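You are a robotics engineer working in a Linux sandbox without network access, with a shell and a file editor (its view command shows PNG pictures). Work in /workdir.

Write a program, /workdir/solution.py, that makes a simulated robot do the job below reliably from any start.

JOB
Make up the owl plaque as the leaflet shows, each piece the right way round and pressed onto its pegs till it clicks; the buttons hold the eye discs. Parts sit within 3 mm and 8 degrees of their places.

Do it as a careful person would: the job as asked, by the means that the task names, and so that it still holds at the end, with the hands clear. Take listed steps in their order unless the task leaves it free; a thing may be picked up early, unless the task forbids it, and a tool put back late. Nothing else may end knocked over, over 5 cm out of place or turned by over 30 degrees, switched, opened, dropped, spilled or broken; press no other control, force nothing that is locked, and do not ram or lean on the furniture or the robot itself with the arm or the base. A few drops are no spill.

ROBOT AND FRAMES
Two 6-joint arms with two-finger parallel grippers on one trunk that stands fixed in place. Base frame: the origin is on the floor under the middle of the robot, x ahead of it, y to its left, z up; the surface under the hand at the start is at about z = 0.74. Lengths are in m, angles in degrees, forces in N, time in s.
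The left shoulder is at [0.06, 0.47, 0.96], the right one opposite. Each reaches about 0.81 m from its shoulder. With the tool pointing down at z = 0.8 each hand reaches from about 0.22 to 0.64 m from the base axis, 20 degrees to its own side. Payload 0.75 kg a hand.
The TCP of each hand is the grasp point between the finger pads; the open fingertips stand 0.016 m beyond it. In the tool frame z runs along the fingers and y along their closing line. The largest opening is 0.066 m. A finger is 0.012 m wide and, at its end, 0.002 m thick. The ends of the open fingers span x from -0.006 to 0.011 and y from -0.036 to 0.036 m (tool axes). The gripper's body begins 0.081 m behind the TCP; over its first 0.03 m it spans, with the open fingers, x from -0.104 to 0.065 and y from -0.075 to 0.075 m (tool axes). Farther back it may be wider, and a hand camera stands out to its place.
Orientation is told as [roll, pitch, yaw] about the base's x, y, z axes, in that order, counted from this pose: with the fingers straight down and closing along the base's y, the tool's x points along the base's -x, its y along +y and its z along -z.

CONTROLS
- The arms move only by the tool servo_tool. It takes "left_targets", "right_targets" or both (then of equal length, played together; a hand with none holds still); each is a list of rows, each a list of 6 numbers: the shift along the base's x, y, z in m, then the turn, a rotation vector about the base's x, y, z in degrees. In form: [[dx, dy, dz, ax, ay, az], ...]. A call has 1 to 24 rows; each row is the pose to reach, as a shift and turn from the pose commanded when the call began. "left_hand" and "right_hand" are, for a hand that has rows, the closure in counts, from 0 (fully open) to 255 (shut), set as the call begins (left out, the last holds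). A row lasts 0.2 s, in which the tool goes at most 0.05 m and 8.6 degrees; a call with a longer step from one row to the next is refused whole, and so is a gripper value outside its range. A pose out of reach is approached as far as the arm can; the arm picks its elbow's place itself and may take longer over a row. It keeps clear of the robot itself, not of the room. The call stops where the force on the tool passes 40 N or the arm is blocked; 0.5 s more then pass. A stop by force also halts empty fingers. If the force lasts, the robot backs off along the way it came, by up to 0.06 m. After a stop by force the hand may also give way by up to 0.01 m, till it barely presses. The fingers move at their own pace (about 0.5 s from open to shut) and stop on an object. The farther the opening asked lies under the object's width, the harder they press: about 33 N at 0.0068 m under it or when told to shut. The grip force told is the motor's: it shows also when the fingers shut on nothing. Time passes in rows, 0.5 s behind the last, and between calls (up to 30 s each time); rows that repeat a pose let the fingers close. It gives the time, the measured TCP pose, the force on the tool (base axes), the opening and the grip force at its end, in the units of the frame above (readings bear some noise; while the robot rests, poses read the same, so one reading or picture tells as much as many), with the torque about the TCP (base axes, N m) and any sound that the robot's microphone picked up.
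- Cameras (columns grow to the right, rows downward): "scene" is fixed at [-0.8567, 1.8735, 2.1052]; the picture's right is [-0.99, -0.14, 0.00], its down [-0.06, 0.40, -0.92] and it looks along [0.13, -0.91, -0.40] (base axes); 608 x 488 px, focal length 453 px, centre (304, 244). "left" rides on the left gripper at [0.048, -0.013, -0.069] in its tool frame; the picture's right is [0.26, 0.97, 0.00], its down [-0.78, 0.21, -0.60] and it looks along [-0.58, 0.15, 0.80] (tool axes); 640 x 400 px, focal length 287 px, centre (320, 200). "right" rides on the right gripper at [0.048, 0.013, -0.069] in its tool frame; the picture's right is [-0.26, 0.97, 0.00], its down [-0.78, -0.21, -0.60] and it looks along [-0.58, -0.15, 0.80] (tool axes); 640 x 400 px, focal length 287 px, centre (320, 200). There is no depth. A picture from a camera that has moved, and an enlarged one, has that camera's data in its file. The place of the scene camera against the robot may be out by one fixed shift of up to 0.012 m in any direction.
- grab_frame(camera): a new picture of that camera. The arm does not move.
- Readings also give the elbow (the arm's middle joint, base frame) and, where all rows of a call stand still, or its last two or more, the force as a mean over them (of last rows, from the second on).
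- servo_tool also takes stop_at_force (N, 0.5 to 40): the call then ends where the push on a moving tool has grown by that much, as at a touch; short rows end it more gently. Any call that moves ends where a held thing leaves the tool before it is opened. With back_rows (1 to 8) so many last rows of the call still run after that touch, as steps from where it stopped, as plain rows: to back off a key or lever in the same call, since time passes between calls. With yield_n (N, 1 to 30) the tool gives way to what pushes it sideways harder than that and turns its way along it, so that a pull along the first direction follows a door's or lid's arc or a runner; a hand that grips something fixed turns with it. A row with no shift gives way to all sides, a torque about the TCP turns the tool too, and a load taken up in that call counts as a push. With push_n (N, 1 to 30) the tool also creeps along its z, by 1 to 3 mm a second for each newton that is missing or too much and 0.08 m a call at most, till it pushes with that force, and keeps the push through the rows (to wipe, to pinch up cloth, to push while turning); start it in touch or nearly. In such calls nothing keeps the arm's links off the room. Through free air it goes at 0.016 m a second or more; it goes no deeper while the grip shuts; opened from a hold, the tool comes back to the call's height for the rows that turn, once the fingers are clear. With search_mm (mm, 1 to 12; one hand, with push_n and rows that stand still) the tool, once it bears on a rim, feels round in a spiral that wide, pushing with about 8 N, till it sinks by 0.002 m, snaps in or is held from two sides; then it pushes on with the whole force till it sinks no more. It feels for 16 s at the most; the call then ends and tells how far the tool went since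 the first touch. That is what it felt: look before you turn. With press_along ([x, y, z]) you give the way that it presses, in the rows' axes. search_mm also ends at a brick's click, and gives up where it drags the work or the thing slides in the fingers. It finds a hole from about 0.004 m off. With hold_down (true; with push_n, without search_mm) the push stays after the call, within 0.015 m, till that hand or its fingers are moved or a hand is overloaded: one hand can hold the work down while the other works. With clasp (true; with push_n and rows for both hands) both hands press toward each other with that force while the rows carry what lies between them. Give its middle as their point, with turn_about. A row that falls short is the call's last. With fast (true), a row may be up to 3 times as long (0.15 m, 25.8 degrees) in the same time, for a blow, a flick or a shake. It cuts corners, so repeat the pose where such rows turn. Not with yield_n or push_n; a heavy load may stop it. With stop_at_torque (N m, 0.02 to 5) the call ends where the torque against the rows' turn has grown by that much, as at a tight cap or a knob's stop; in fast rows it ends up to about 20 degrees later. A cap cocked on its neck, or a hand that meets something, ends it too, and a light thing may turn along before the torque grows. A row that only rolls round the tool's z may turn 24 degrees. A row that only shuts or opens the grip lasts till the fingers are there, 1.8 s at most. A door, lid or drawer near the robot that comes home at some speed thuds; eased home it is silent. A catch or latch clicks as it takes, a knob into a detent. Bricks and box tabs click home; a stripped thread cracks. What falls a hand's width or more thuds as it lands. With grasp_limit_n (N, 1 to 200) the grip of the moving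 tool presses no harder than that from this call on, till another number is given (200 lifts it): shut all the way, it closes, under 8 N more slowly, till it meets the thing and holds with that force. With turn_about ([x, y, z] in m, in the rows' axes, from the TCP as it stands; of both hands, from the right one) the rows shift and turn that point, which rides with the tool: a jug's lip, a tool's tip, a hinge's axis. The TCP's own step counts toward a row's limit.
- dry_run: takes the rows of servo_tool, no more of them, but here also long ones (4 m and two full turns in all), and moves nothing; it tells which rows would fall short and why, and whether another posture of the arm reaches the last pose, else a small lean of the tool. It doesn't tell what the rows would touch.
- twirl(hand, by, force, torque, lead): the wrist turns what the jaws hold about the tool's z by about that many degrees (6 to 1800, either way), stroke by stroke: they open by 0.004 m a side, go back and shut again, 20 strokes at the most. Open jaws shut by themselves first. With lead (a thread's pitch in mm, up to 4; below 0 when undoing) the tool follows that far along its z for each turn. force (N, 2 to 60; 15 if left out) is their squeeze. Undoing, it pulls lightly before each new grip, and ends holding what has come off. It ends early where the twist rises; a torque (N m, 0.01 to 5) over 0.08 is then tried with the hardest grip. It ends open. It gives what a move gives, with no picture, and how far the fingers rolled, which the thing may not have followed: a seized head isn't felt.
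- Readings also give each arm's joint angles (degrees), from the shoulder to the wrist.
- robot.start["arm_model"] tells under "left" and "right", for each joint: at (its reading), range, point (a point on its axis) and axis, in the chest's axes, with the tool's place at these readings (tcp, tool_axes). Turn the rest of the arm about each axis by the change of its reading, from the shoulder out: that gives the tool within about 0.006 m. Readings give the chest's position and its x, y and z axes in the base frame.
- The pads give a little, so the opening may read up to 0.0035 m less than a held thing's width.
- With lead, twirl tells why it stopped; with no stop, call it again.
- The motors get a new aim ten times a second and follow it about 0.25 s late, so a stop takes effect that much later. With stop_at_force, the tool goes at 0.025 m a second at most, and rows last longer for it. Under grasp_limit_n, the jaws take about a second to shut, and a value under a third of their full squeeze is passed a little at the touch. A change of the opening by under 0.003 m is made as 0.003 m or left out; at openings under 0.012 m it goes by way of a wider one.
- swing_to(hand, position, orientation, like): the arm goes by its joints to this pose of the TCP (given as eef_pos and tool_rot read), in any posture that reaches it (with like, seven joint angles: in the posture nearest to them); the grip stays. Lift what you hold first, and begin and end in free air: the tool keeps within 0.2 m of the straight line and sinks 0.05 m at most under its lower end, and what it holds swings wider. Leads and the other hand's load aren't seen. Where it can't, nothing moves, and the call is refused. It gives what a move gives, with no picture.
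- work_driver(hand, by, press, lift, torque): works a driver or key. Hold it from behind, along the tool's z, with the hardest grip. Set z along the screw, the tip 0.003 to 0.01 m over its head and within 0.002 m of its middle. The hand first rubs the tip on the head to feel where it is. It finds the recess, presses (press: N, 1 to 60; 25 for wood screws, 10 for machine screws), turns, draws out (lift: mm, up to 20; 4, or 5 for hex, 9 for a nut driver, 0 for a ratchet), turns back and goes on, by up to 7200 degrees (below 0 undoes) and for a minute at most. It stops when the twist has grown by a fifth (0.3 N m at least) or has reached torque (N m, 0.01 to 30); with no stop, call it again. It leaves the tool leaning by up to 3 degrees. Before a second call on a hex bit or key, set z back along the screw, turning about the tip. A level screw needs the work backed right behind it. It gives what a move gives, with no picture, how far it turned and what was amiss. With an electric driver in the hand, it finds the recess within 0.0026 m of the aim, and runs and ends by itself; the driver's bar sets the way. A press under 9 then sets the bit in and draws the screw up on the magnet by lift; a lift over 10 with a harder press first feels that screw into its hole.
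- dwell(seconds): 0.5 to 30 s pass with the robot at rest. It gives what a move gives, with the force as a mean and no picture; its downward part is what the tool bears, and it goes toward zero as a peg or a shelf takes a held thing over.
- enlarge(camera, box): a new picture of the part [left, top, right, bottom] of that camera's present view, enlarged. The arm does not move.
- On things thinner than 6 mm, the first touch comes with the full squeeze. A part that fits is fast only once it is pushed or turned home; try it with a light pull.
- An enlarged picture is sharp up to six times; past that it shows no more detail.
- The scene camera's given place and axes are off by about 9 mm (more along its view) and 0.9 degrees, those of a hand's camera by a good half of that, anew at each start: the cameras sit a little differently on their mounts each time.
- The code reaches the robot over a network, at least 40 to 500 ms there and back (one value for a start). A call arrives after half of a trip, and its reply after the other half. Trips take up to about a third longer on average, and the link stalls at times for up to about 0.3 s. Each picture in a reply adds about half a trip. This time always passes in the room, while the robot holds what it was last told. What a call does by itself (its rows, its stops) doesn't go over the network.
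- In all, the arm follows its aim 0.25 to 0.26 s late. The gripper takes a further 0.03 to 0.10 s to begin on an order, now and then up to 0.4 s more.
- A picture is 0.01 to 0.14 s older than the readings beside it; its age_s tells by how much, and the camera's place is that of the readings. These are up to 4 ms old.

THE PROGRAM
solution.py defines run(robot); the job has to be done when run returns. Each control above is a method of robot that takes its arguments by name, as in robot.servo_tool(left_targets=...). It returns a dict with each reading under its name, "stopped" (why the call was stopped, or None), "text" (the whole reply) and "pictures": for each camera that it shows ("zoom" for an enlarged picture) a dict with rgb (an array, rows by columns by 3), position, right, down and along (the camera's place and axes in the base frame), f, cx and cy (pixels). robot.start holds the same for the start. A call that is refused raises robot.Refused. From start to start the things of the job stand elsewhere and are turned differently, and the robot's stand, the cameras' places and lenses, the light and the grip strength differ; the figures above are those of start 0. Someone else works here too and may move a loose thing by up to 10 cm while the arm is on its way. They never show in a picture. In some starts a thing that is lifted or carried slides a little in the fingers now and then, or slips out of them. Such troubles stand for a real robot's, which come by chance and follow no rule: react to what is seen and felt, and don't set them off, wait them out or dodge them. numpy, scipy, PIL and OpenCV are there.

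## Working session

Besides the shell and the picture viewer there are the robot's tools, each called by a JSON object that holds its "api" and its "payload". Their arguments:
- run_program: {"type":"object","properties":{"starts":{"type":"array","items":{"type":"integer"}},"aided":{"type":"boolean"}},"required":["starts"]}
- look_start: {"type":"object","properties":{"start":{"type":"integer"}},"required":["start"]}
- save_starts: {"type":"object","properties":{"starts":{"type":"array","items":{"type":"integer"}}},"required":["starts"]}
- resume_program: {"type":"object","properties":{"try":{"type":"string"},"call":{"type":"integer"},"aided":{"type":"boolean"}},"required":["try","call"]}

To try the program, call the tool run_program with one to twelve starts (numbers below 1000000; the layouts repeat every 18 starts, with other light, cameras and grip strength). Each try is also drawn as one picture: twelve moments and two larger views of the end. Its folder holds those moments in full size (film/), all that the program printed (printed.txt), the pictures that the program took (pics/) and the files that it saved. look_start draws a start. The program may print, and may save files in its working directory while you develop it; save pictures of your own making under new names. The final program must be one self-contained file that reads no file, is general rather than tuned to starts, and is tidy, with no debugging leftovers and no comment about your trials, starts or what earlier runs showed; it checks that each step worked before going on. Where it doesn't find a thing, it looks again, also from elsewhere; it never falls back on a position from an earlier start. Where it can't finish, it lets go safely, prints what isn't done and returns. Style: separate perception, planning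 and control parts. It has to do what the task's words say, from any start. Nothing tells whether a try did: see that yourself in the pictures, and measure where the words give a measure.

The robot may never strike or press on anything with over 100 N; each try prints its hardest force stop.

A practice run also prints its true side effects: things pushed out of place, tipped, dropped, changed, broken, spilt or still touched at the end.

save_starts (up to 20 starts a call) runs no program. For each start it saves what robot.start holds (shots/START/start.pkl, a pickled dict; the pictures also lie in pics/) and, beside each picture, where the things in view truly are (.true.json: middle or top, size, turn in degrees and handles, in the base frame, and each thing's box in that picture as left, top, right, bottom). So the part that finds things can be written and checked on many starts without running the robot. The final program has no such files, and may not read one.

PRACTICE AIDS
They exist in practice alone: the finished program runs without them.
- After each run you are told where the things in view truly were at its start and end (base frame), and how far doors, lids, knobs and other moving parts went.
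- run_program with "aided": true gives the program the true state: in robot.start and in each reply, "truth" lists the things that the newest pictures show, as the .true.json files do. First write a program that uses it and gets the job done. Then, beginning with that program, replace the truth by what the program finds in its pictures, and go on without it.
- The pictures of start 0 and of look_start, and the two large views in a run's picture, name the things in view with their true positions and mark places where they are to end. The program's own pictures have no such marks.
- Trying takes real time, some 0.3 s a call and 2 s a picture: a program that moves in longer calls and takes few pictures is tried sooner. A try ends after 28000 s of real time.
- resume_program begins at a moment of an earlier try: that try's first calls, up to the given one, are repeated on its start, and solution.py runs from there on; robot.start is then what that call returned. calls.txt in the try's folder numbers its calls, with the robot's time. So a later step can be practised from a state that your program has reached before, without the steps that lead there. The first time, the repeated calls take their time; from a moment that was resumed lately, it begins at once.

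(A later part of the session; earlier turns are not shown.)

```bash
cd /workdir; cat dev/src/00_head.py dev/src/10_parts.py dev/src/20_perception.py
```

```text
"""Make up the owl plaque: press its nine pieces onto the back board in the leaflet's order.

The arms' readings are some degrees out, so the program calibrates both arms on the board while it
works, and steers every grasp and every push by what the hand's own camera sees.
Lengths are in metres and angles in radians unless a name says otherwise; poses are 4 x 4 matrices.
"""
import copy
import itertools
from collections import namedtuple

import cv2
import numpy as np
from scipy import ndimage
from scipy.spatial import KDTree
from scipy.spatial.transform import Rotation

MM = 0.001
DEG = np.pi / 180
TABLE_Z = 0.74


# ======================================================================================
# Geometry
# ======================================================================================

def frame(position=(0, 0, 0), turn=(0, 0, 0)):
    """The pose with this position and this rotation vector."""
    pose = np.eye(4)
    pose[:3, :3] = cv2.Rodrigues(np.array(turn, float))[0]
    pose[:3, 3] = position
    return pose


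def flat(x, y, yaw, z=TABLE_Z):
    return frame((x, y, z), (0, 0, yaw))


def inverse(pose):
    back = np.eye(4)
    back[:3, :3] = pose[:3, :3].T
    back[:3, 3] = -pose[:3, 3] @ pose[:3, :3]
    return back


def apply(pose, points):
    return np.asarray(points) @ pose[:3, :3].T + pose[:3, 3]


def apply_each(poses, points):
    """Every point in every pose: the poses' leading axes, then the points'."""
    return points @ np.swapaxes(poses[..., :3, :3], -1, -2) + poses[..., None, :3, 3]


def nudge(pose, step):
    """The pose after a shift and a turn (six numbers) in its own axes."""
    return pose @ frame(step[:3], step[3:])


def step_between(start, end):
    """The six numbers with which nudge() takes one pose to the other."""
    change = inverse(start) @ end
    return np.r_[change[:3, 3], Rotation.from_matrix(change[:3, :3]).as_rotvec()]


def gap_to(poses, goals):
    """Shifts and rotation vectors from poses to goals, in the base's axes."""
    turns = goals[..., :3, :3] @ np.swapaxes(poses[..., :3, :3], -1, -2)
    axes = (turns[..., [2, 0, 1], [1, 2, 0]] - turns[..., [1, 2, 0], [2, 0, 1]]) / 2
    sines, cosines = np.linalg.norm(axes, axis=-1), (np.trace(turns, axis1=-2, axis2=-1) - 1) / 2
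    angles = np.arctan2(sines, cosines) / np.maximum(sines, 1e-12)
    return np.concatenate([(goals - poses)[..., :3, 3], axes * angles[..., None]], axis=-1)


def raised(pose, height):
    return frame((0, 0, height)) @ pose


def turned(pose, turn):
    return pose @ frame(turn=(0, 0, turn))


def yaw_of(pose):
    return np.arctan2(pose[..., 1, 0], pose[..., 0, 0])


def tilt_of(pose):
    return np.arccos(np.clip(pose[2, 2], -1, 1))


def distance(first, second):
    """How far apart two poses are, seen from above."""
    return np.linalg.norm(first[:2, 3] - second[:2, 3])


def wrap(angle):
    return (angle + np.pi) % (2 * np.pi) - np.pi


def at_height(points, z):
    return np.c_[points, np.broadcast_to(z, len(points))]


def oval(x, half_length, half_width, count=32):
    angles = np.linspace(0, 2 * np.pi, count, endpoint=False)
    return np.c_[x + half_length * np.cos(angles), half_width * np.sin(angles)] * MM


def mirrored(half):
    """A closed outline, anticlockwise, from its upper half in millimetres."""
    half = np.array(half, float)
    return np.vstack([half, half[-2:0:-1] * [1, -1]]) * MM


def resample(outline, spacing):
    """Evenly spaced points on a closed outline, and the directions in which it runs there."""
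    closed = np.vstack([outline, outline[:1]])
    run = np.r_[0, np.cumsum(np.linalg.norm(np.diff(closed, axis=0), axis=1))]
    stops = np.linspace(0, run[-1], int(run[-1] / spacing), endpoint=False)

    def point(where):
        return np.stack([np.interp(where % run[-1], run, closed[:, i]) for i in (0, 1)], axis=1)

    along = point(stops + 0.8 * MM) - point(stops - 0.8 * MM)
    return point(stops), along / np.linalg.norm(along, axis=1, keepdims=True)


# ======================================================================================
# The parts, the plaque and the gripper
# ======================================================================================

# Colours are (brightness, warmth, greenness): logarithms, counted from the mat's colour.
Colour = namedtuple("Colour", "mean spread")
MAT = Colour((0.0, 0.0, 0.0), (0.60, 0.14, 0.030))
BROWN = Colour((-0.2, 0.62, -0.085), (0.60, 0.16, 0.045))
BARE_WOOD = Colour((0.1, 0.48, -0.05), (0.60, 0.18, 0.050))
GREEN = Colour((-0.25, 0.04, 0.36), (0.60, 0.16, 0.080))
YELLOW = Colour((0.1, 0.83, 0.15), (0.60, 0.20, 0.080))
CREAM = Colour((0.3, 0.2, -0.085), (0.35, 0.11, 0.030))
ORANGE = Colour((-0.15, 1.12, -0.056), (0.60, 0.17, 0.070))
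PURPLE = Colour((-0.1, -0.17, -0.46), (0.60, 0.16, 0.110))
WHITE = Colour((0.45, -0.01, -0.125), (0.28, 0.11, 0.030))
BLACK = Colour((-0.95, 0.02, -0.125), (0.40, 0.14, 0.040))
PAPER = Colour((0.4, 0.03, -0.125), (0.35, 0.14, 0.035))
FINGER = Colour((-1.5, 0.1, -0.11), (0.50, 0.25, 0.060))

# Points on edges, each with the edge's direction, the way out of the part and the part's colour.
# A `shaded` edge is told by a drop in brightness, any other by a change of colour.
Contour = namedtuple("Contour", "points along outward mean spread shaded")


def contour(points, along, outward, colour, shaded=False):
    count = len(points)
    return Contour(points, along, outward, np.tile(colour.mean, (count, 1)),
                   np.tile(colour.spread, (count, 1)), np.full(count, shaded))


def level_contour(outline, height_mm, colour, shaded=False, spacing=1.5 * MM):
    points, along = resample(outline, spacing)
    return contour(at_height(points, height_mm * MM), at_height(along, 0),
                   at_height(along[:, ::-1] * [1, -1], 0), colour, shaded)


def joined(contours):
    return Contour(*(np.concatenate(column) for column in zip(*contours)))


def chosen(outline, keep):
    return Contour(*(column[keep] for column in outline))


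class Shape:
    """A flat part: an outline drawn up from z = 0 to its height, with x towards the owl's head."""
    CHAMFER_MM = 0.7

    def __init__(self, name, outline, height_mm, colour, marks=()):
        self.name, self.outline, self.height, self.colour = name, outline, height_mm * MM, colour
        self.radius = np.linalg.norm(outline, axis=1).max()
        self.round = np.linalg.norm(outline, axis=1).min() > 0.95 * self.radius
        self.corners = np.vstack([at_height(outline, 0), at_height(outline, self.height)])
        self.rim, self.marks = level_contour(outline, height_mm - self.CHAMFER_MM, colour), list(marks)
        self._nearest = KDTree(self.rim.points[:, :2])

    def seen_from(self, eye, lifted=False):
        """The edges that show to an eye at this point; a lying part's foot is lost in its shadow."""
        near = np.sum((eye - self.rim.points) * self.rim.outward, axis=1) > 0
        foot = chosen(self.rim._replace(points=self.rim.points * [1, 1, 0]), near)
        if self.colour is BLACK:
            return joined([chosen(self.rim, ~near), foot] + self.marks)
        bevel = near[:, None] * ([0, 0, 1] - self.rim.outward) * self.CHAMFER_MM * MM / 2
        return joined([self.rim._replace(points=self.rim.points + bevel, shaded=near)] + self.marks + [foot] * lifted)

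    def room(self, points):
        """How far points lie beside the part (negative inside it), or twice as far as above it."""
        index = self._nearest.query(points[..., :2])[1]
        offsets = (points - self.rim.points[index]) * [1, 1, 0]
        beside = np.copysign(np.linalg.norm(offsets, axis=-1), np.sum(offsets * self.rim.outward[index], axis=-1))
        return np.maximum(beside, 2 * (points[..., 2] - self.height))


# A piece, or any other flat thing, at a pose.
Thing = namedtuple("Thing", "shape pose")

BOARD_MM, SHOULDER_MM = 9, 19
PEG, POST = Shape("peg", oval(0, 3, 3), 16, BARE_WOOD), Shape("post", oval(0, 4.5, 4.5), 26, BARE_WOOD)
SHORT_PEGS = [(-90, 36), (-90, -36), (-51, 0), (-9, 0), (29, 0), (-28, 51), (2, 51), (-28, -51), (2, -51)]
EYE_POSTS = [(63, 31), (63, -31)]
PEGS = [Thing(shape, flat(x * MM, y * MM, 0, 0)) for shape, spots in ((PEG, SHORT_PEGS), (POST, EYE_POSTS))
        for x, y in spots]
PEG_TOPS = [level_contour(oval(0, 2.2, 2.2) + pose[:2, 3], shape.height / MM, BARE_WOOD, shaded=True)
            for shape, pose in PEGS]
BOARD = Shape("board", mirrored([
    (102.5, 0), (101.8, 11.1), (99.8, 21.9), (99.6, 25.7), (101.2, 29.1), (119.2, 59.3), (119.7, 61.3),
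    (118.9, 63.4), (116.8, 64.3), (69.7, 66.3), (66.8, 66.6), (60.9, 67.8), (55.9, 68.2), (49.8, 67.6),
    (45.8, 66.6), (41.2, 64.7), (35.2, 61.2), (33.4, 60.8), (30.8, 61.4), (20.5, 67.5), (12.2, 71),
    (4.4, 73.4), (-3.4, 75.1), (-12.4, 75.9), (-16.4, 76), (-27.5, 75.2), (-33.4, 74), (-40.2, 72.2),
    (-47.7, 69.2), (-52.3, 67.2), (-61.8, 61.6), (-65, 59.1), (-71.1, 53.9), (-73.6, 52.5), (-75.3, 52.3),
    (-93.3, 52.2), (-96.4, 52), (-99.5, 51.2), (-101.8, 49.1), (-102.7, 47.1), (-103, 45),
    (-103.1, 0)]), BOARD_MM, BROWN, marks=PEG_TOPS)
PERCH = Shape("perch", mirrored([
    (64.9, 0), (64.9, 3), (64.4, 5.1), (63.2, 6.7), (61.8, 7.5), (60, 7.9), (-60, 7.9), (-61.8, 7.5),
    (-63.2, 6.7), (-64.4, 5.1), (-64.9, 3), (-64.9, 0)]), 11, GREEN,
    marks=[level_contour(oval(x, 2.15, 7.3), 11, YELLOW) for x in (-17, -11.8, -6.6, 6.6, 11.8, 17)])
BELLY = Shape("belly", mirrored([
    (39.9, 0), (39.7, 2.9), (38.8, 6.1), (37.6, 9), (36.3, 11), (33, 14.5), (30.8, 16.2), (27.9, 17.7),
    (24.7, 18.9), (20.3, 19.8), (-3.6, 23.3), (-8.7, 23.8), (-15.7, 23.8), (-20, 23), (-25.4, 20.9),
    (-28.9, 19), (-31.6, 16.9), (-34.5, 14.1), (-36.8, 11.1), (-38.6, 7.2), (-39.5, 4), (-39.9, 0)]),
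    11, CREAM)
BEAK = Shape("beak", mirrored([
    (12.9, 0), (12.7, 0.9), (8.3, 9.2), (7.4, 10.1), (6.6, 10.4), (5.7, 10.4), (-11.4, 2.1),
    (-12.5, 1.2), (-12.9, 0)]), 11, ORANGE)
WING = Shape("wing", mirrored([
    (41.9, 0), (41.6, 2.9), (40.9, 5.3), (39.7, 7.6), (37.8, 10), (35.6, 11.7), (33.1, 13), (30.6, 13.7),
    (27.7, 14), (18.5, 14), (-3.7, 13.2), (-9.1, 12.7), (-11.9, 12.2), (-17, 10.9), (-24.7, 8.4),
    (-40, 2.9), (-40.7, 2.4), (-41.6, 1.3), (-41.9, 0)]), 11, PURPLE)
DISC = Shape("eye disc", oval(0, 22.9, 22.9, 48), 10, WHITE,
             marks=[level_contour(oval(0, 5.1, 5.1)[::-1], 10, WHITE, shaded=True)])
BUTTON = Shape("eye button", oval(0, 12.9, 12.9), 10, BLACK)
PIECES = (PERCH, BELLY, WING, DISC, BUTTON, BEAK)


class Place:
    """Where a piece belongs on the board, how far up its pegs stand, and whether it clicks onto them."""

    def __init__(self, shape, x_mm, y_mm, z_mm=BOARD_MM, yaw=0, peg_mm=7, clicks=True):
        self.shape, self.pose = shape, flat(x_mm * MM, y_mm * MM, yaw, z_mm * MM)
        self.peg_height, self.clicks = peg_mm * MM, clicks


STEPS = [[Place(PERCH, -90, 0, yaw=90 * DEG)],
         [Place(BELLY, -30, 0)],
         [Place(BEAK, 26, 0)],
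         [Place(WING, -22, y) for y in (51, -51)],
         [Place(DISC, x, y, peg_mm=17, clicks=False) for x, y in EYE_POSTS],
         [Place(BUTTON, x, y, SHOULDER_MM) for x, y in EYE_POSTS]]
PLACES = [place for step in STEPS for place in step]

# Ways to pinch a piece: the middle between the pads, the turn of the tool against the piece, the width.
Pinch = namedtuple("Pinch", "x y yaw width")


def pinches(x_mm, y_mm, yaw_deg, width_mm):
    return [Pinch(x_mm * MM, y_mm * MM, (yaw_deg + half) * DEG, width_mm * MM) for half in (0, 180)]


PINCHES = {PERCH: pinches(0, 0, 0, 16), BELLY: pinches(0, 0, 0, 47), WING: pinches(9, 0, 0, 27.2),
           BEAK: pinches(2.8, -1.6, 25.9, 19.2) + pinches(2.8, 1.6, -25.9, 19.2),
           DISC: pinches(0, 0, 0, 45.6)[:1], BUTTON: pinches(0, 0, 0, 26)[:1]}

LEAFLET_SIZE = np.array([0.193, 0.42, 0.265])

FULL_OPENING = 66 * MM
TOOL_DOWN = np.diag([-1.0, 1, -1, 1])
FINGERTIP = np.array([3.3, 0, 16.6]) * MM
FINGERTIP_WIDTH = 10 * MM

# The finger on the tool's +y side, with its pad at y = 0: its blade and knuckle, and three of its edges.
FINGER_HULLS = [np.array(hull) * MM for hull in (
    [(8.3, 0, 16.6), (8.3, 1.6, 16.6), (-1.7, 0, 16.6), (-1.7, 1.6, 16.6), (19, 25, -35), (22, 5, -42),
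     (-23, 5, -45), (-23, 26, -45)],
    [(19, 5, -37), (19, 27, -37), (29, 5, -46), (29, 27, -46), (30, 5, -58), (30, 27, -58),
     (-23, 5, -45), (-23, 27, -45)])]
FINGER_EDGES = [((7, 0, 16.6), (-0.3, 0, 16.6), (0, 0, 1), 8),
                ((8.71, 2.49, 14.6), (13.94, 13.93, -11.4), (1, 1, 0), 16),
                ((-2.34, 0.18, 14.6), (-13.69, 3.22, -18.4), (-1, -1, 0), 16)]
GRIPPER_BODY = np.array([point for point in itertools.product(
    np.linspace(-0.104, 0.065, 7), np.linspace(-0.075, 0.075, 7), (-0.081, -0.13, -0.2))])


def finger_hulls(opening):
    return [(hull + [0, opening / 2, 0]) * [1, side, 1] for hull in FINGER_HULLS for side in (1, -1)]


def finger_contour(opening):
    parts = []
    for (first, last, outward, count), side in itertools.product(FINGER_EDGES, (1, -1)):
        mirror = np.array([1, side, 1])
        points = (np.linspace(first, last, count) * MM + [0, opening / 2, 0]) * mirror
        along = (points[-1] - points[0]) / np.linalg.norm(points[-1] - points[0])
        parts.append(contour(points, np.tile(along, (count, 1)), np.tile(outward * mirror, (count, 1)), FINGER))
    return joined(parts)


# ======================================================================================
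# Perception
# ======================================================================================

def colour_of(rgb):
    logs = np.log(np.maximum(rgb, 0.01))
    red, green, blue = np.moveaxis(logs, -1, 0)
    return np.stack([logs.mean(axis=-1), red - blue, green - (red + blue) / 2], axis=-1)


def unlikeness(colours, mean, spread):
    return np.linalg.norm((colours - np.float32(mean)) / np.float32(spread), axis=-1)


def sample(image, pixels):
    pixels = np.float32(pixels) - 0.5
    return cv2.remap(image, pixels[..., 0], pixels[..., 1], cv2.INTER_LINEAR,
                     borderMode=cv2.BORDER_REPLICATE)


class View:
    """A hand camera's picture, balanced on the mat's colour, and the posture it was taken in."""

    def __init__(self, picture, side, joints, calibration, last_mat):
        self.side, self.joints, self.calibration = side, joints, calibration
        self.refresh()
        self.focal, self.centre = picture["f"], np.array([picture["cx"], picture["cy"]])
        rgb = cv2.GaussianBlur(np.float32(picture["rgb"]), (0, 0), 0.6) + 8
        light, warmth, green = np.moveaxis(colour_of(cv2.blur(rgb, (5, 5))[::3, ::3]), -1, 0)
        on_mat = (green > 0.09) & (green < 0.3) & (np.abs(warmth) < 0.45) & (light > 3.9)
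        if on_mat.mean() > 0.02:
            self.mat = np.median(rgb[::3, ::3][on_mat], axis=0)
        else:
            self.mat = last_mat
        self.image = rgb / self.mat
        self.hidden = np.zeros(rgb.shape[:2], np.uint8)

    def refresh(self):
        """Take the tool's and the camera's poses from the calibration as it now stands."""
        self.tool = self.calibration.tool(self.side, self.joints)
        self.camera = self.tool @ self.calibration.mount(self.side)
        return self

    def project(self, points, camera=None):
        local = apply(inverse(self.camera if camera is None else camera), points)
        return self.centre + self.focal * local[..., :2] / np.maximum(local[..., 2:], 5 * MM)

    def without(self, hulls, margin=5):
        """The same view with these convex bodies masked out."""
        other = copy.copy(self.refresh())
        other.hidden = self.hidden.copy()
        for hull in hulls:
            if apply(inverse(self.camera), hull)[:, 2].min() > 0:
                corners = cv2.convexHull(np.int32(self.project(hull)))
                cv2.fillConvexPoly(other.hidden, corners, 1)
                cv2.polylines(other.hidden, [corners], True, 1, 2 * margin + 1)
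        return other

    def shows(self, pixels, border=3):
        height, width = self.hidden.shape
        inside = np.all((pixels > border) & (pixels < [width - border, height - border]), axis=-1)
        column, row = np.moveaxis(np.int32(pixels * inside[..., None]), -1, 0)
        return inside & (self.hidden[row, column] == 0)

    def from_above(self, colour, grid, z):
        """Per grid point at height z: 1 where the colour is seen, -1 where not, 0 where unknown."""
        pixels = self.project(np.dstack([grid, np.full(grid.shape[:2], z)]))
        colours = colour_of(sample(cv2.blur(self.image, (2, 2), anchor=(0, 0)), pixels - 0.5))
        return np.float32(np.clip(2.8 - unlikeness(colours, *colour), -1, 1) * self.shows(pixels))


# Edges found in a picture: the part's points, the pixels and normals that they belong on, and weights.
Edges = namedtuple("Edges", "points pixels normals weights")
# A fitted pose, its edges in the first view, the share of them in sight and the share of those that agree.
Fit = namedtuple("Fit", "pose edges seen agreement")


def edge_scores(profile, outline, gap):
    """How much each step of each profile, less `gap` steps at its ends, looks like the edge sought."""
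    smooth = ndimage.gaussian_filter1d(profile, 1.2, axis=1)
    red, green, blue = np.moveaxis(ndimage.gaussian_filter1d(profile, 1.4, axis=1, order=1), -1, 0)
    fade, shaded = -(red + green + blue) / 3, outline.shaded[:, None]
    slope = np.where(shaded, fade, np.sqrt((0.3 * fade) ** 2 + (red - blue) ** 2 + (2 * green - red - blue) ** 2))
    colours = colour_of(smooth)
    unlike = unlikeness(colours, outline.mean[:, None], outline.spread[:, None])
    inner, outer = np.s_[:, :-2 * gap], np.s_[:, 2 * gap:]
    change = np.where(shaded, (colours[inner][..., 0] - colours[outer][..., 0]) / 0.25,
                      (unlike[outer] - unlike[inner]) / 2.5)
    sharpness = np.tanh(np.maximum(slope / smooth.mean(axis=-1), 0)[:, gap:-gap] / 0.03)
    return sharpness * np.clip(change, 0, 1) * np.exp(-(unlike[inner] / 4) ** 2), slope


def trace(view, outline, pose, reach):
    """Look across each visible point of a contour for its edge, up to `reach` pixels away."""
    outline = chosen(outline, view.shows(view.project(apply(pose, outline.points))))
    world = apply(pose, outline.points)
    if len(world) == 0:
        return Edges(world, np.zeros((0, 2)), np.zeros((0, 2)), np.zeros(0))
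    pixels = view.project(world)
    along, out = (view.project(world + 0.1 * MM * way @ pose[:3, :3].T) - pixels
                  for way in (outline.along, outline.outward))
    along /= np.linalg.norm(along, axis=1, keepdims=True) + 1e-12
    normals = along[:, ::-1] * [1, -1]
    normals *= np.where(np.sum(normals * out, axis=1) < 0, -1, 1)[:, None]

    gap = 5
    offsets = np.arange(-2 * reach - gap, 2 * reach + gap + 1) / 2
    line = pixels[:, None] + offsets[:, None] * normals[:, None]
    profile = sum(sample(view.image, line + side * along[:, None]) for side in (-1, 0, 1)) / 3
    score, slope = edge_scores(profile, outline, gap)
    before, middle, after = (slope[:, gap + k:len(offsets) - gap + k] for k in (-1, 0, 1))
    score *= (middle >= before) & (middle > after) & view.shows(line[:, gap:-gap])
    best = np.argmax(score * np.exp(-(offsets[gap:-gap] / reach) ** 2), axis=1)
    pick = np.arange(len(best)), best
    bend = np.minimum(before[pick] - 2 * middle[pick] + after[pick], -1e-9)
    where = offsets[gap + best] + np.clip((before[pick] - after[pick]) / (2 * bend), -0.5, 0.5) / 2
    return Edges(outline.points, pixels + where[:, None] * normals, normals, np.minimum(score[pick] / 0.4, 1))


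def misses(view, edges, pose, camera=None):
    """By how many pixels the edges lie outside those of the part at this pose."""
    return np.sum((edges.pixels - view.project(apply(pose, edges.points), camera)) * edges.normals, axis=1)


def fit(views, outline_from, pose, spread, reach=3 * MM, prior=None):
    """Settle a part's pose on its edges; `spread` is how far it may stray from `prior`, in its own axes."""
    prior, spread = pose if prior is None else prior, np.array(spread)
    scale = np.mean([view.focal / np.linalg.norm(pose[:3, 3] - view.camera[:3, 3]) for view in views])
    noise = np.hypot(0.4, 0.15 * MM * scale)
    trust = 0.25 / noise ** 2

    def all_misses(at):
        return np.concatenate([misses(view, edges, at) for view, edges in zip(views, traces)])

    pixels, reaches = reach * scale, [2, 2]
    while pixels > 2.5:
        reaches.insert(-2, int(np.ceil(pixels)))
        pixels *= 0.6
    for pixels in reaches:
        outlines = [outline_from(apply(inverse(pose), view.camera[:3, 3])) for view in views]
        traces = [trace(view, outline, pose, pixels) for view, outline in zip(views, outlines)]
        strengths = np.concatenate([edges.weights for edges in traces])
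        for width in max(pixels / 2, noise), max(pixels / 3, noise), max(pixels / 4, noise):
            error = all_misses(pose)
            slopes = np.stack([(error - all_misses(nudge(pose, 1e-6 * axis))) / 1e-6 for axis in np.eye(6)], axis=1)
            weights = strengths / (1 + (error / width / 1.5) ** 2) ** 2 * trust
            normal = slopes.T @ (weights[:, None] * slopes) + np.diag(spread ** -2)
            pose = nudge(pose, np.linalg.solve(normal, slopes.T @ (weights * error)
                                               + step_between(pose, prior) / spread ** 2))
    agreeing = strengths * np.exp(-(all_misses(pose) / (2.5 * noise)) ** 4)
    first = traces[0]._replace(weights=agreeing[:len(traces[0].weights)] * trust)
    return Fit(pose, first, len(agreeing) / sum(len(outline.points) for outline in outlines),
               agreeing.sum() / max(len(agreeing), 8))


def grid_around(centre, half_size, cell):
    return np.dstack(np.meshgrid(*(np.arange(c - h, c + h, cell)
                                   for c, h in zip(centre, np.broadcast_to(half_size, 2)))))


def stencil(outline, yaw, cell, band):
    """Weights that answer to a band inside a turned outline against a band outside it."""
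    half = int((np.linalg.norm(outline, axis=1).max() + band) / cell) + 2
    corners = apply(flat(0, 0, yaw, 0), at_height(outline, 0))[:, :2] / cell + half
    mask = np.zeros((2 * half + 1,) * 2, np.uint8)
    cv2.fillPoly(mask, [np.int32(np.round(corners * 16))], 1, shift=4)
    inside, outside = (m & (cv2.distanceTransform(np.uint8(m), cv2.DIST_L2, 3) <= band / cell)
                       for m in (mask == 1, mask == 0))
    return np.float32(inside / inside.sum() - outside / outside.sum()) / 2


def search(view, shape, centre, half_size, z=TABLE_Z, count=3):
    """Rough poses of a shape lying flat at height z near `centre`, the likeliest first."""
    cell = np.clip(shape.radius / 25, 1.2 * MM, 3 * MM)
    grid = grid_around(centre, np.add(half_size, shape.radius), cell)
    evidence = view.from_above(shape.colour, grid, z + shape.height / 2)
    if np.sum(evidence > 0.5) * cell ** 2 < 0.2 * cv2.contourArea(np.float32(shape.outline)):
        return []
    yaws = [0] if shape.round else np.arange(0, 360, 5 if shape is BOARD else 10) * DEG
    band = np.clip(shape.radius / 6, 5 * MM, 12 * MM)
    scores = np.stack([cv2.filter2D(evidence, -1, stencil(shape.outline, yaw, cell, band),
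                                    borderType=cv2.BORDER_CONSTANT) for yaw in yaws])
    poses = []
    for _ in range(count):
        turn, row, column = np.unravel_index(np.argmax(scores), scores.shape)
        if scores[turn, row, column] < 0.2:
            break
        poses.append(flat(*grid[row, column], yaws[turn], z))
        alike = np.abs(wrap(np.array(yaws) - yaws[turn])) < 40 * DEG
        near = np.linalg.norm(grid - grid[row, column], axis=-1) < max(shape.radius * 0.6, 12 * MM)
        scores[alike[:, None, None] & near] = 0
    return poses
```

```bash
cd /workdir; cat dev/src/25_finding.py dev/src/30_model.py dev/src/35_scene.py
```

```text
def convincing(found, seen=0.3):
    return bool(found is not None and found.seen >= seen and found.agreement >= 0.6)


def merit(found):
    return found.agreement * min(found.seen + 0.3, 1)


def lying_spread(shape, lean):
    """How freely a lying part is fitted; `lean` holds the doubts about its height and two tilts."""
    return np.r_[0.02, 0.02, lean, 1e-4 if shape.round else 0.3]


def find_all(view, shape, centre, half_size, lean, count=4):
    """The well-fitting poses of a shape that lies on the mat near `centre`, the best first."""
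    reach = 12 * MM if shape is BOARD else 5 * MM
    fits = [fit([view], shape.seen_from, pose, lying_spread(shape, lean), reach)
            for pose in search(view, shape, centre, half_size, TABLE_Z, count)]
    return sorted(filter(convincing, fits), key=merit, reverse=True)


def track(view, shape, pose, lean, half_size):
    """The shape where it is expected or, if it has been moved, within `half_size` of there."""
    found = fit([view], shape.seen_from, pose, lying_spread(shape, lean))
    if convincing(found, seen=0.1) and found.agreement > 0.8:
        return found
    fits = find_all(view, shape, pose[:2, 3], half_size, lean)
    return max(fits + [found] * convincing(found, seen=0.1),
               key=lambda other: other.agreement + 0.1 * (other is found), default=None)


def find_propped(views, shape, centre, half_size):
    """Poses of a piece that may lie at any height and tilt, fitted to several views at once, the best first."""
    starts = [pose for view in views for z in (0, 10 * MM, 20 * MM)
              for pose in search(view, shape, centre, half_size, TABLE_Z + z)]
    spread = [0.02, 0.02, 0.02, 0.4, 0.4, 1e-4 if shape.round else 0.4]
    fits = [fit(views, shape.seen_from, pose, spread, 8 * MM) for pose in starts]
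    return sorted(filter(convincing, fits), key=merit, reverse=True)


def find_fingers(view, opening):
    outline = finger_contour(opening)
    starts = [(0, 0, 0), (6, 0, 0), (-6, 0, 0), (0, 6, 0), (0, -6, 0)]
    return max((fit([view], lambda eye: outline, view.tool @ frame(np.array(start) * MM),
                    [6 * MM] * 3 + [0.5 * DEG] * 3, 8 * MM, view.tool) for start in starts), key=merit)


def find_leaflet(views):
    """The pose of the middle of the leaflet's foot, with x pointing away from the robot, or None."""
    cell, band = 4 * MM, 0.02
    grid = grid_around((0.6, 0), (0.3, 0.7), cell)
    paper, mat = (np.clip(sum(np.maximum(view.from_above(colour, grid, TABLE_Z), 0) for view in views), 0, 1)
                  for colour in (PAPER, MAT))
    window = grid_around((0, 0), (20.5 * cell, 64.5 * cell), cell) + cell / 2
    best = 0.25, None
    for yaw in np.arange(-20, 20.1, 1.5) * DEG:
        ahead, aside = np.moveaxis(window @ flat(0, 0, yaw)[:2, :2], -1, 0)
        within = np.abs(aside) < LEAFLET_SIZE[1] / 2
        sheet = within & (ahead > 0) & (ahead < band)
        around = (np.abs(aside) < LEAFLET_SIZE[1] / 2 + band) & (np.abs(ahead) < band) & ~sheet
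        weights = np.float32(sheet / sheet.sum() - around / around.sum()) / 4
        score = cv2.filter2D(paper - mat, -1, weights, borderType=cv2.BORDER_CONSTANT)
        if score.max() > best[0]:
            best = score.max(), flat(*grid[np.unravel_index(score.argmax(), score.shape)], yaw)
    return best[1]


# ======================================================================================
# Kinematics and calibration
# ======================================================================================

def camera_pose(picture):
    axes = np.array([picture["right"], picture["down"], picture["along"]]).T
    return frame(picture["position"], Rotation.from_matrix(axes).as_rotvec())


def tool_pose(reply, side):
    turn = Rotation.from_euler("xyz", reply[side + "_tool_rot"], degrees=True).as_rotvec()
    return frame(reply[side + "_eef_pos"], turn) @ TOOL_DOWN


class Kinematics:
    """An arm's six turning joints as the robot's own model gives them; works on stacks of poses too."""
    JOINTS = [0, 1, 3, 4, 5, 6]
    SHOULDER, ELBOW, PITCH, ROLL = 1, 2, 4, 5

    def __init__(self, start, side):
        model = start["arm_model"][side]
        chest = frame(start["chest position"], Rotation.from_matrix(np.array(start["chest axes"]).T).as_rotvec())
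        self.home, self.limits = (np.array(model[key])[self.JOINTS] * DEG for key in ("at", "range"))
        self.points = apply(chest, np.array(model["point"])[self.JOINTS])
        axes = np.array(model["axis"])[self.JOINTS] @ chest[:3, :3].T
        self.axes = axes / np.linalg.norm(axes, axis=1, keepdims=True)
        self.twists = np.zeros((6, 4, 4))
        self.twists[:, :3, :3] = np.cross(np.eye(3), self.axes[:, None])
        self.twists[:, :3, 3] = np.cross(self.points, self.axes)
        self.tool = chest @ frame(model["tcp"], Rotation.from_matrix(np.array(model["tool_axes"]).T).as_rotvec())
        self.mount = inverse(self.tool) @ camera_pose(start["pictures"][side])

    def _links(self, joints):
        angles = (joints - self.home)[..., None, None]
        turns = np.eye(4) + np.sin(angles) * self.twists + (1 - np.cos(angles)) * (self.twists @ self.twists)
        return list(itertools.accumulate(np.moveaxis(turns, -3, 0), np.matmul))

    def pose(self, joints):
        return self._links(joints)[-1] @ self.tool

    def jacobian(self, joints):
        links = np.stack(self._links(joints), axis=-3)
        tip = (links[..., -1:, :, :] @ self.tool)[..., :3, 3]
        axes, points = ((links[..., :3, :3] @ vectors[:, :, None])[..., 0] for vectors in (self.axes, self.points))
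        return np.swapaxes(np.concatenate([np.cross(axes, tip - points - links[..., :3, 3]), axes], axis=-1), -1, -2)

    def guess(self, goal):
        """Rough joint angles, elbow up, for a pose with the fingers pointing down."""
        reach = goal[..., :3, 3] - 0.2 * goal[..., :3, 2] - self.points[self.SHOULDER]
        bearing, sense = np.arctan2(reach[..., 1], reach[..., 0]), np.sign(self.axes[0, 2])
        elbow = 2 * np.arccos(np.minimum(np.linalg.norm(reach, axis=-1) / 0.606, 0.98))
        return np.stack([sense * bearing, 1.3 - elbow / 2, elbow, 0 * elbow, 1.8 - elbow / 2,
                         wrap(sense * (bearing - yaw_of(goal @ TOOL_DOWN)))], axis=-1)

    def solve(self, goal, joints):
        """Joint angles near the given ones that reach the pose; not numbers where none do."""
        scale = np.array([1, 1, 1, 0.2, 0.2, 0.2])
        for _ in range(10):
            error = gap_to(self.pose(joints), goal) * scale
            reached = np.linalg.norm(error, axis=-1, keepdims=True) < 1e-5
            if reached.all():
                break
            slopes = self.jacobian(joints) * scale[:, None]
            across = np.swapaxes(slopes, -1, -2)
            step = np.linalg.solve(across @ slopes + 1e-6 * np.eye(6), across @ error[..., None])[..., 0]
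            joints = joints + step * 0.4 / np.maximum(np.abs(step).max(axis=-1, keepdims=True), 0.4)
        return np.where(reached, joints, np.nan)

    def read(self, reply, side):
        """The joint angles of a reply, sharpened by its more finely given tool position."""
        joints = np.array(reply[side + "_joint angles"])[self.JOINTS] * DEG
        weights = np.array([14, 14, 14, 1, 1, 1])
        slopes = np.vstack([self.jacobian(joints) * weights[:, None], np.eye(6)])
        error = np.r_[gap_to(self.pose(joints), tool_pose(reply, side)) * weights, np.zeros(6)]
        return joints + np.linalg.lstsq(slopes, error, rcond=None)[0]


class Calibration:
    """A Kalman filter over both arms' errors and the poses of the board and of the piece to be picked.

    An arm has an offset at each joint, a small further error that holds only near the posture of its
    last picture, and a shift and turn of its camera on the mount.
    """
    SLOTS = {"left": np.arange(18), "right": np.arange(18, 36),
             "board": np.arange(36, 39), "piece": np.arange(39, 42)}
    OFFSETS, LOCAL, MOUNT = slice(0, 6), slice(6, 12), slice(12, 18)
    ARM_DOUBT = np.r_[np.array([1.5, 2, 2, 3, 3, 3]) * DEG, np.full(6, 0.08 * DEG),
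                      np.array([3.5, 3.5, 7]) * MM, np.full(3, 0.5 * DEG)]
    THING_DOUBT = np.array([0.05, 0.05, 0.3])

    def __init__(self, arms):
        self.arms = arms
        self.state = np.zeros(42)
        self.covariance = np.diag(np.r_[np.tile(self.ARM_DOUBT, 2), np.tile(self.THING_DOUBT, 2)] ** 2)
        self.last_posture = {side: arm.home for side, arm in arms.items()}
        self.origins = {"board": flat(0, 0, 0), "piece": flat(0, 0, 0)}

    def _nearness(self, side, joints):
        return np.exp(-np.linalg.norm(joints - self.last_posture[side], axis=-1, keepdims=True) / (25 * DEG))

    def joint_errors(self, side, joints, state=None):
        errors = (self.state if state is None else state)[self.SLOTS[side]]
        return errors[self.OFFSETS] + self._nearness(side, joints) * errors[self.LOCAL]

    def tool(self, side, joints, state=None):
        return self.arms[side].pose(joints + self.joint_errors(side, joints, state))

    def mount(self, side, state=None):
        return nudge(self.arms[side].mount, (self.state if state is None else state)[self.SLOTS[side]][self.MOUNT])

    def camera(self, side, joints, state=None):
        return self.tool(side, joints, state) @ self.mount(side, state)

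    def thing(self, name, state=None):
        return self.origins[name] @ flat(*(self.state if state is None else state)[self.SLOTS[name]], 0)

    def arrive(self, side, joints):
        """Note the posture of a new picture: the local errors fade with the way gone since the last."""
        local, nearness = self.SLOTS[side][self.LOCAL], self._nearness(side, joints)
        self.state[local] *= nearness
        self.covariance[local] *= nearness
        self.covariance[:, local] *= nearness
        self.covariance[local, local] += (1 - nearness ** 2) * self.ARM_DOUBT[self.LOCAL] ** 2
        self.last_posture[side] = joints

    def restart(self, name, pose):
        """Forget what was known of a thing; from now on it is sought in the plane of this pose."""
        slot = self.SLOTS[name]
        self.origins[name], self.state[slot] = pose, 0
        self.covariance[slot] = self.covariance[:, slot] = 0
        self.covariance[slot, slot] = self.THING_DOUBT ** 2

    def loosen(self, name):
        """The thing has been touched and may have shifted a little."""
        slot = self.SLOTS[name]
        self.covariance[slot, slot] += np.array([2 * MM, 2 * MM, 1.5 * DEG]) ** 2

    def _doubt(self, view, pose_from, indices):
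        """By how much a thing may seem displaced in a picture, in its own axes."""
        pose = pose_from(self.state)
        slopes = self._slopes(lambda state: step_between(
            pose, view.camera @ inverse(self.camera(view.side, view.joints, state)) @ pose_from(state)),
            self.state, indices)[1]
        return np.sqrt(np.diag(slopes @ self.covariance @ slopes.T))

    def lean(self, view, pose):
        """How far the height and the two tilts of a thing lying at this pose may seem to be out."""
        doubt = self._doubt(view, lambda state: pose, self.SLOTS[view.side])
        return 1.5 * doubt[2:5] + [0.3 * MM, 0.05 * DEG, 0.05 * DEG]

    def see_thing(self, view, name, found):
        """Take in the edges of the board or the piece; one that has been moved is started afresh."""
        indices = np.r_[self.SLOTS[view.side], self.SLOTS[name]]
        doubt = self._doubt(view, lambda state: self.thing(name, state), indices)[[0, 1, 5]]
        jump = step_between(self.thing(name), found.pose)[[0, 1, 5]]
        if np.any(np.abs(jump) > np.minimum(3 * doubt + [MM, MM, DEG], [0.05, 0.05, 0.2])):
            self.restart(name, self.thing(name) @ flat(*jump, 0))
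        self._update(lambda state: misses(view, found.edges, self.thing(name, state),
                                          self.camera(view.side, view.joints, state)), found.edges.weights, indices)

    def see_fingers(self, view, found):
        self._update(lambda state: misses(view, found.edges, view.tool, view.tool @ self.mount(view.side, state)),
                     found.edges.weights, self.SLOTS[view.side][self.MOUNT])

    @staticmethod
    def _slopes(function, state, indices):
        value = function(state)
        slopes = np.zeros((len(value), len(state)))
        for index in indices:
            slopes[:, index] = (function(state + 1e-6 * np.eye(len(state))[index]) - value) / 1e-6
        return value, slopes

    def _update(self, errors, weights, indices):
        known, state = np.linalg.inv(self.covariance), self.state
        for _ in range(3):
            value, slopes = self._slopes(errors, state, indices)
            total = known + slopes.T @ (weights[:, None] * slopes)
            state = state - np.linalg.solve(total, slopes.T @ (weights * value) + known @ (state - self.state))
        covariance = np.linalg.inv(total)
        # A large correction rests on a rough linearisation, so a little of it stays in doubt.
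        self.covariance = (covariance + covariance.T) / 2 + np.diag((0.03 * (state - self.state)) ** 2)
        self.state = state


# ======================================================================================
# The scene
# ======================================================================================

def hulls_of(things):
    return [apply(pose, shape.corners) for shape, pose in things]


def footprint(shape):
    return at_height(resample(shape.outline, 6 * MM)[0], 0)


def room_among(points, things):
    """Each point's distance from the nearest of the things."""
    room = np.full(points.shape[:-1], 0.05)
    for shape, pose in things:
        local = apply(inverse(pose), points)
        near = np.linalg.norm(local[..., :2], axis=-1) < shape.radius + 0.05
        room[near] = np.minimum(room[near], shape.room(local[near]))
    return room


def levelled(pose):
    return flat(*pose[:2, 3], yaw_of(pose))


def is_propped(pose):
    """Whether a piece lies on something else than the mat."""
    return pose[2, 3] > TABLE_Z + 2 * MM or tilt_of(pose) > 4 * DEG


class Scene:
    """Where the leaflet, the board and the pieces are, and which places have been filled."""
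    MIDDLE, HALF_SIZE, CELL = (0.44, 0.0), (0.30, 0.56), 5 * MM
    GRID = grid_around(MIDDLE, HALF_SIZE, CELL)

    def __init__(self, calibration):
        self.calibration = calibration
        self.leaflet = None
        self.board_found = False
        self.loose, self.filled = [], []
        self.bare_mat = np.zeros(self.GRID.shape[:2], bool)
        # The piece in the fingers, in the tool's axes, and its pose there since it was grasped or last slid.
        self.held = self.grasp = None

    @property
    def board(self):
        return self.calibration.thing("board")

    def seated(self):
        return [Thing(place.shape, self.board @ place.pose) for place in self.filled]

    def others(self, piece):
        return [thing for thing in self.loose if thing is not piece]

    def obstacles(self, piece=None):
        pegs = [Thing(shape, self.board @ pose) for shape, pose in PEGS]
        return [Thing(BOARD, self.board)] + pegs + self.seated() + self.others(piece)

    def missing(self, shape):
        """How many pieces of a shape are neither on the plaque nor known to lie anywhere."""
        return sum(place.shape is shape for place in PLACES) - sum(
            thing.shape is shape for thing in self.loose + self.filled)

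    def on_bare_mat(self, points):
        cells = np.int32(np.round((points[..., :2] - self.GRID[0, 0]) / self.CELL))
        column, row = np.moveaxis(np.clip(cells, 0, np.array(self.bare_mat.shape[::-1]) - 1), -1, 0)
        return self.bare_mat[row, column]

    def _without_leaflet(self, view):
        if self.leaflet is None:
            return view.refresh()
        depth, width, height = LEAFLET_SIZE
        corners = [(x, y, z) for x, z in ((0, 0), (depth / 3, height / 3)) for y in (-width / 2, width / 2)]
        return view.without([apply(self.leaflet, corners)], margin=0)

    def see_board(self, view):
        """Look for the board, where it was or anywhere else, and calibrate on it."""
        clear = view.without(hulls_of([Thing(self.held.shape, view.tool @ self.held.pose)] if self.held else []))
        if self.board_found:
            lean = self.calibration.lean(clear, self.board)
            found = track(clear.without(hulls_of(self.seated())), BOARD, self.board, lean, 0.12)
        else:
            lean = self.calibration.lean(clear, flat(*self.MIDDLE, 0))
            found = next(iter(find_all(clear, BOARD, self.MIDDLE, self.HALF_SIZE, lean)), None)
        if not convincing(found, seen=0.1 if self.board_found else 0.35):
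            return False
        if not self.board_found:
            self.calibration.restart("board", levelled(found.pose))
        self.calibration.see_thing(clear, "board", found)
        self.board_found = True
        view.refresh()
        return True

    def see_piece(self, view, piece):
        """Bring a loose piece up to date from this view and return it; one that is gone is forgotten."""
        self.loose = self.others(piece)
        clear = view.without(hulls_of(self.loose), margin=0)
        lean = self.calibration.lean(clear, piece.pose)
        if is_propped(piece.pose):
            found = fit([clear], piece.shape.seen_from, piece.pose,
                        lying_spread(piece.shape, lean + [0.5 * MM, 2 * DEG, 2 * DEG]))
        else:
            found = track(clear.without(hulls_of(self.seated()), margin=0), piece.shape, piece.pose, lean, 0.12)
        if not convincing(found):
            return None
        self.calibration.see_thing(clear, "piece", found)
        view.refresh()
        self.loose.append(Thing(piece.shape, self.calibration.thing("piece")))
        return self.loose[-1]

    def take(self, piece, pose_in_tool):
        self.loose = self.others(piece)
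        self.held, self.grasp = Thing(piece.shape, pose_in_tool), pose_in_tool

    def see_held(self, view):
        """Bring the held piece's pose up to date; between the pads it may have slid or swung."""
        shape, tool = self.held.shape, view.refresh().tool

        def settle(pose, spread, reach):
            found = fit([view], lambda eye: shape.seen_from(eye, lifted=True), tool @ pose,
                        np.r_[spread, 1e-4 if shape.round else 3 * DEG], reach)
            return found._replace(pose=inverse(tool) @ found.pose)

        firm = settle(self.grasp, [MM, MM, 0.3 * MM, DEG, DEG], 3 * MM)
        slides = [frame(FINGERTIP + (x, 0, z), (0, swing, 0)) @ frame(-FINGERTIP) for x, z, swing in (
            (0, 0, 0), (5 * MM, 0, 0), (-5 * MM, 0, 0), (0, 4 * MM, 0), (0, 0, 10 * DEG), (0, 0, -10 * DEG))]
        slid = max((settle(slide @ self.grasp, [5 * MM, 0.5 * MM, 3 * MM, DEG, 10 * DEG], 5 * MM)
                    for slide in slides), key=lambda found: found.agreement)
        found = slid if slid.agreement > firm.agreement + 0.1 else firm
        if found.agreement < 0.45:
            return False
        self.held = Thing(shape, found.pose)
        if found is slid:
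            self.grasp = found.pose
        return True

    def see_seated(self, view, place):
        """Whether the view shows a piece at its place on the board."""
        seat = self.board @ place.pose
        clear = view.without(hulls_of(thing for thing in self.seated() if thing.shape is not DISC), margin=0)
        found = fit([clear], place.shape.seen_from, seat, lying_spread(place.shape, [2 * MM, 2 * DEG, 2 * DEG]))
        step = step_between(seat, found.pose)
        return convincing(found) and np.linalg.norm(step[:2]) < 3 * MM and step[2] < 4 * MM and abs(step[5]) < 7 * DEG

    def take_stock(self, views):
        """Note the bare mat, and add the missing pieces that lie on it, each from the view that shows it best."""
        sightings = []
        for view in views:
            clear = self._without_leaflet(view.without(hulls_of(self.seated() + self.loose), margin=0))
            self.bare_mat |= clear.from_above(MAT, self.GRID, TABLE_Z) > 0
            lean = self.calibration.lean(clear, flat(*self.MIDDLE, 0))
            for shape in filter(self.missing, PIECES):
                for found in find_all(clear, shape, self.MIDDLE, self.HALF_SIZE, lean, self.missing(shape) + 2):
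                    sightings.append((merit(found), Thing(shape, levelled(found.pose))))
        for _, thing in sorted(sightings, key=lambda sighting: -sighting[0]):
            room = room_among(apply(thing.pose, footprint(thing.shape)), self.obstacles())
            if self.missing(thing.shape) and room.min() > 2 * MM:
                self.loose.append(thing)

    def find_fallen(self, views, shape, centre):
        """Add a missing piece that lies on or against other things near `centre`."""
        known = [thing for thing in self.loose + self.seated() if thing.shape is shape]
        for found in find_propped([self._without_leaflet(view) for view in views], shape, centre, 0.12):
            if self.missing(shape) and all(distance(found.pose, thing.pose) > 8 * MM for thing in known):
                self.loose.append(Thing(shape, found.pose if is_propped(found.pose) else levelled(found.pose)))
                return
```

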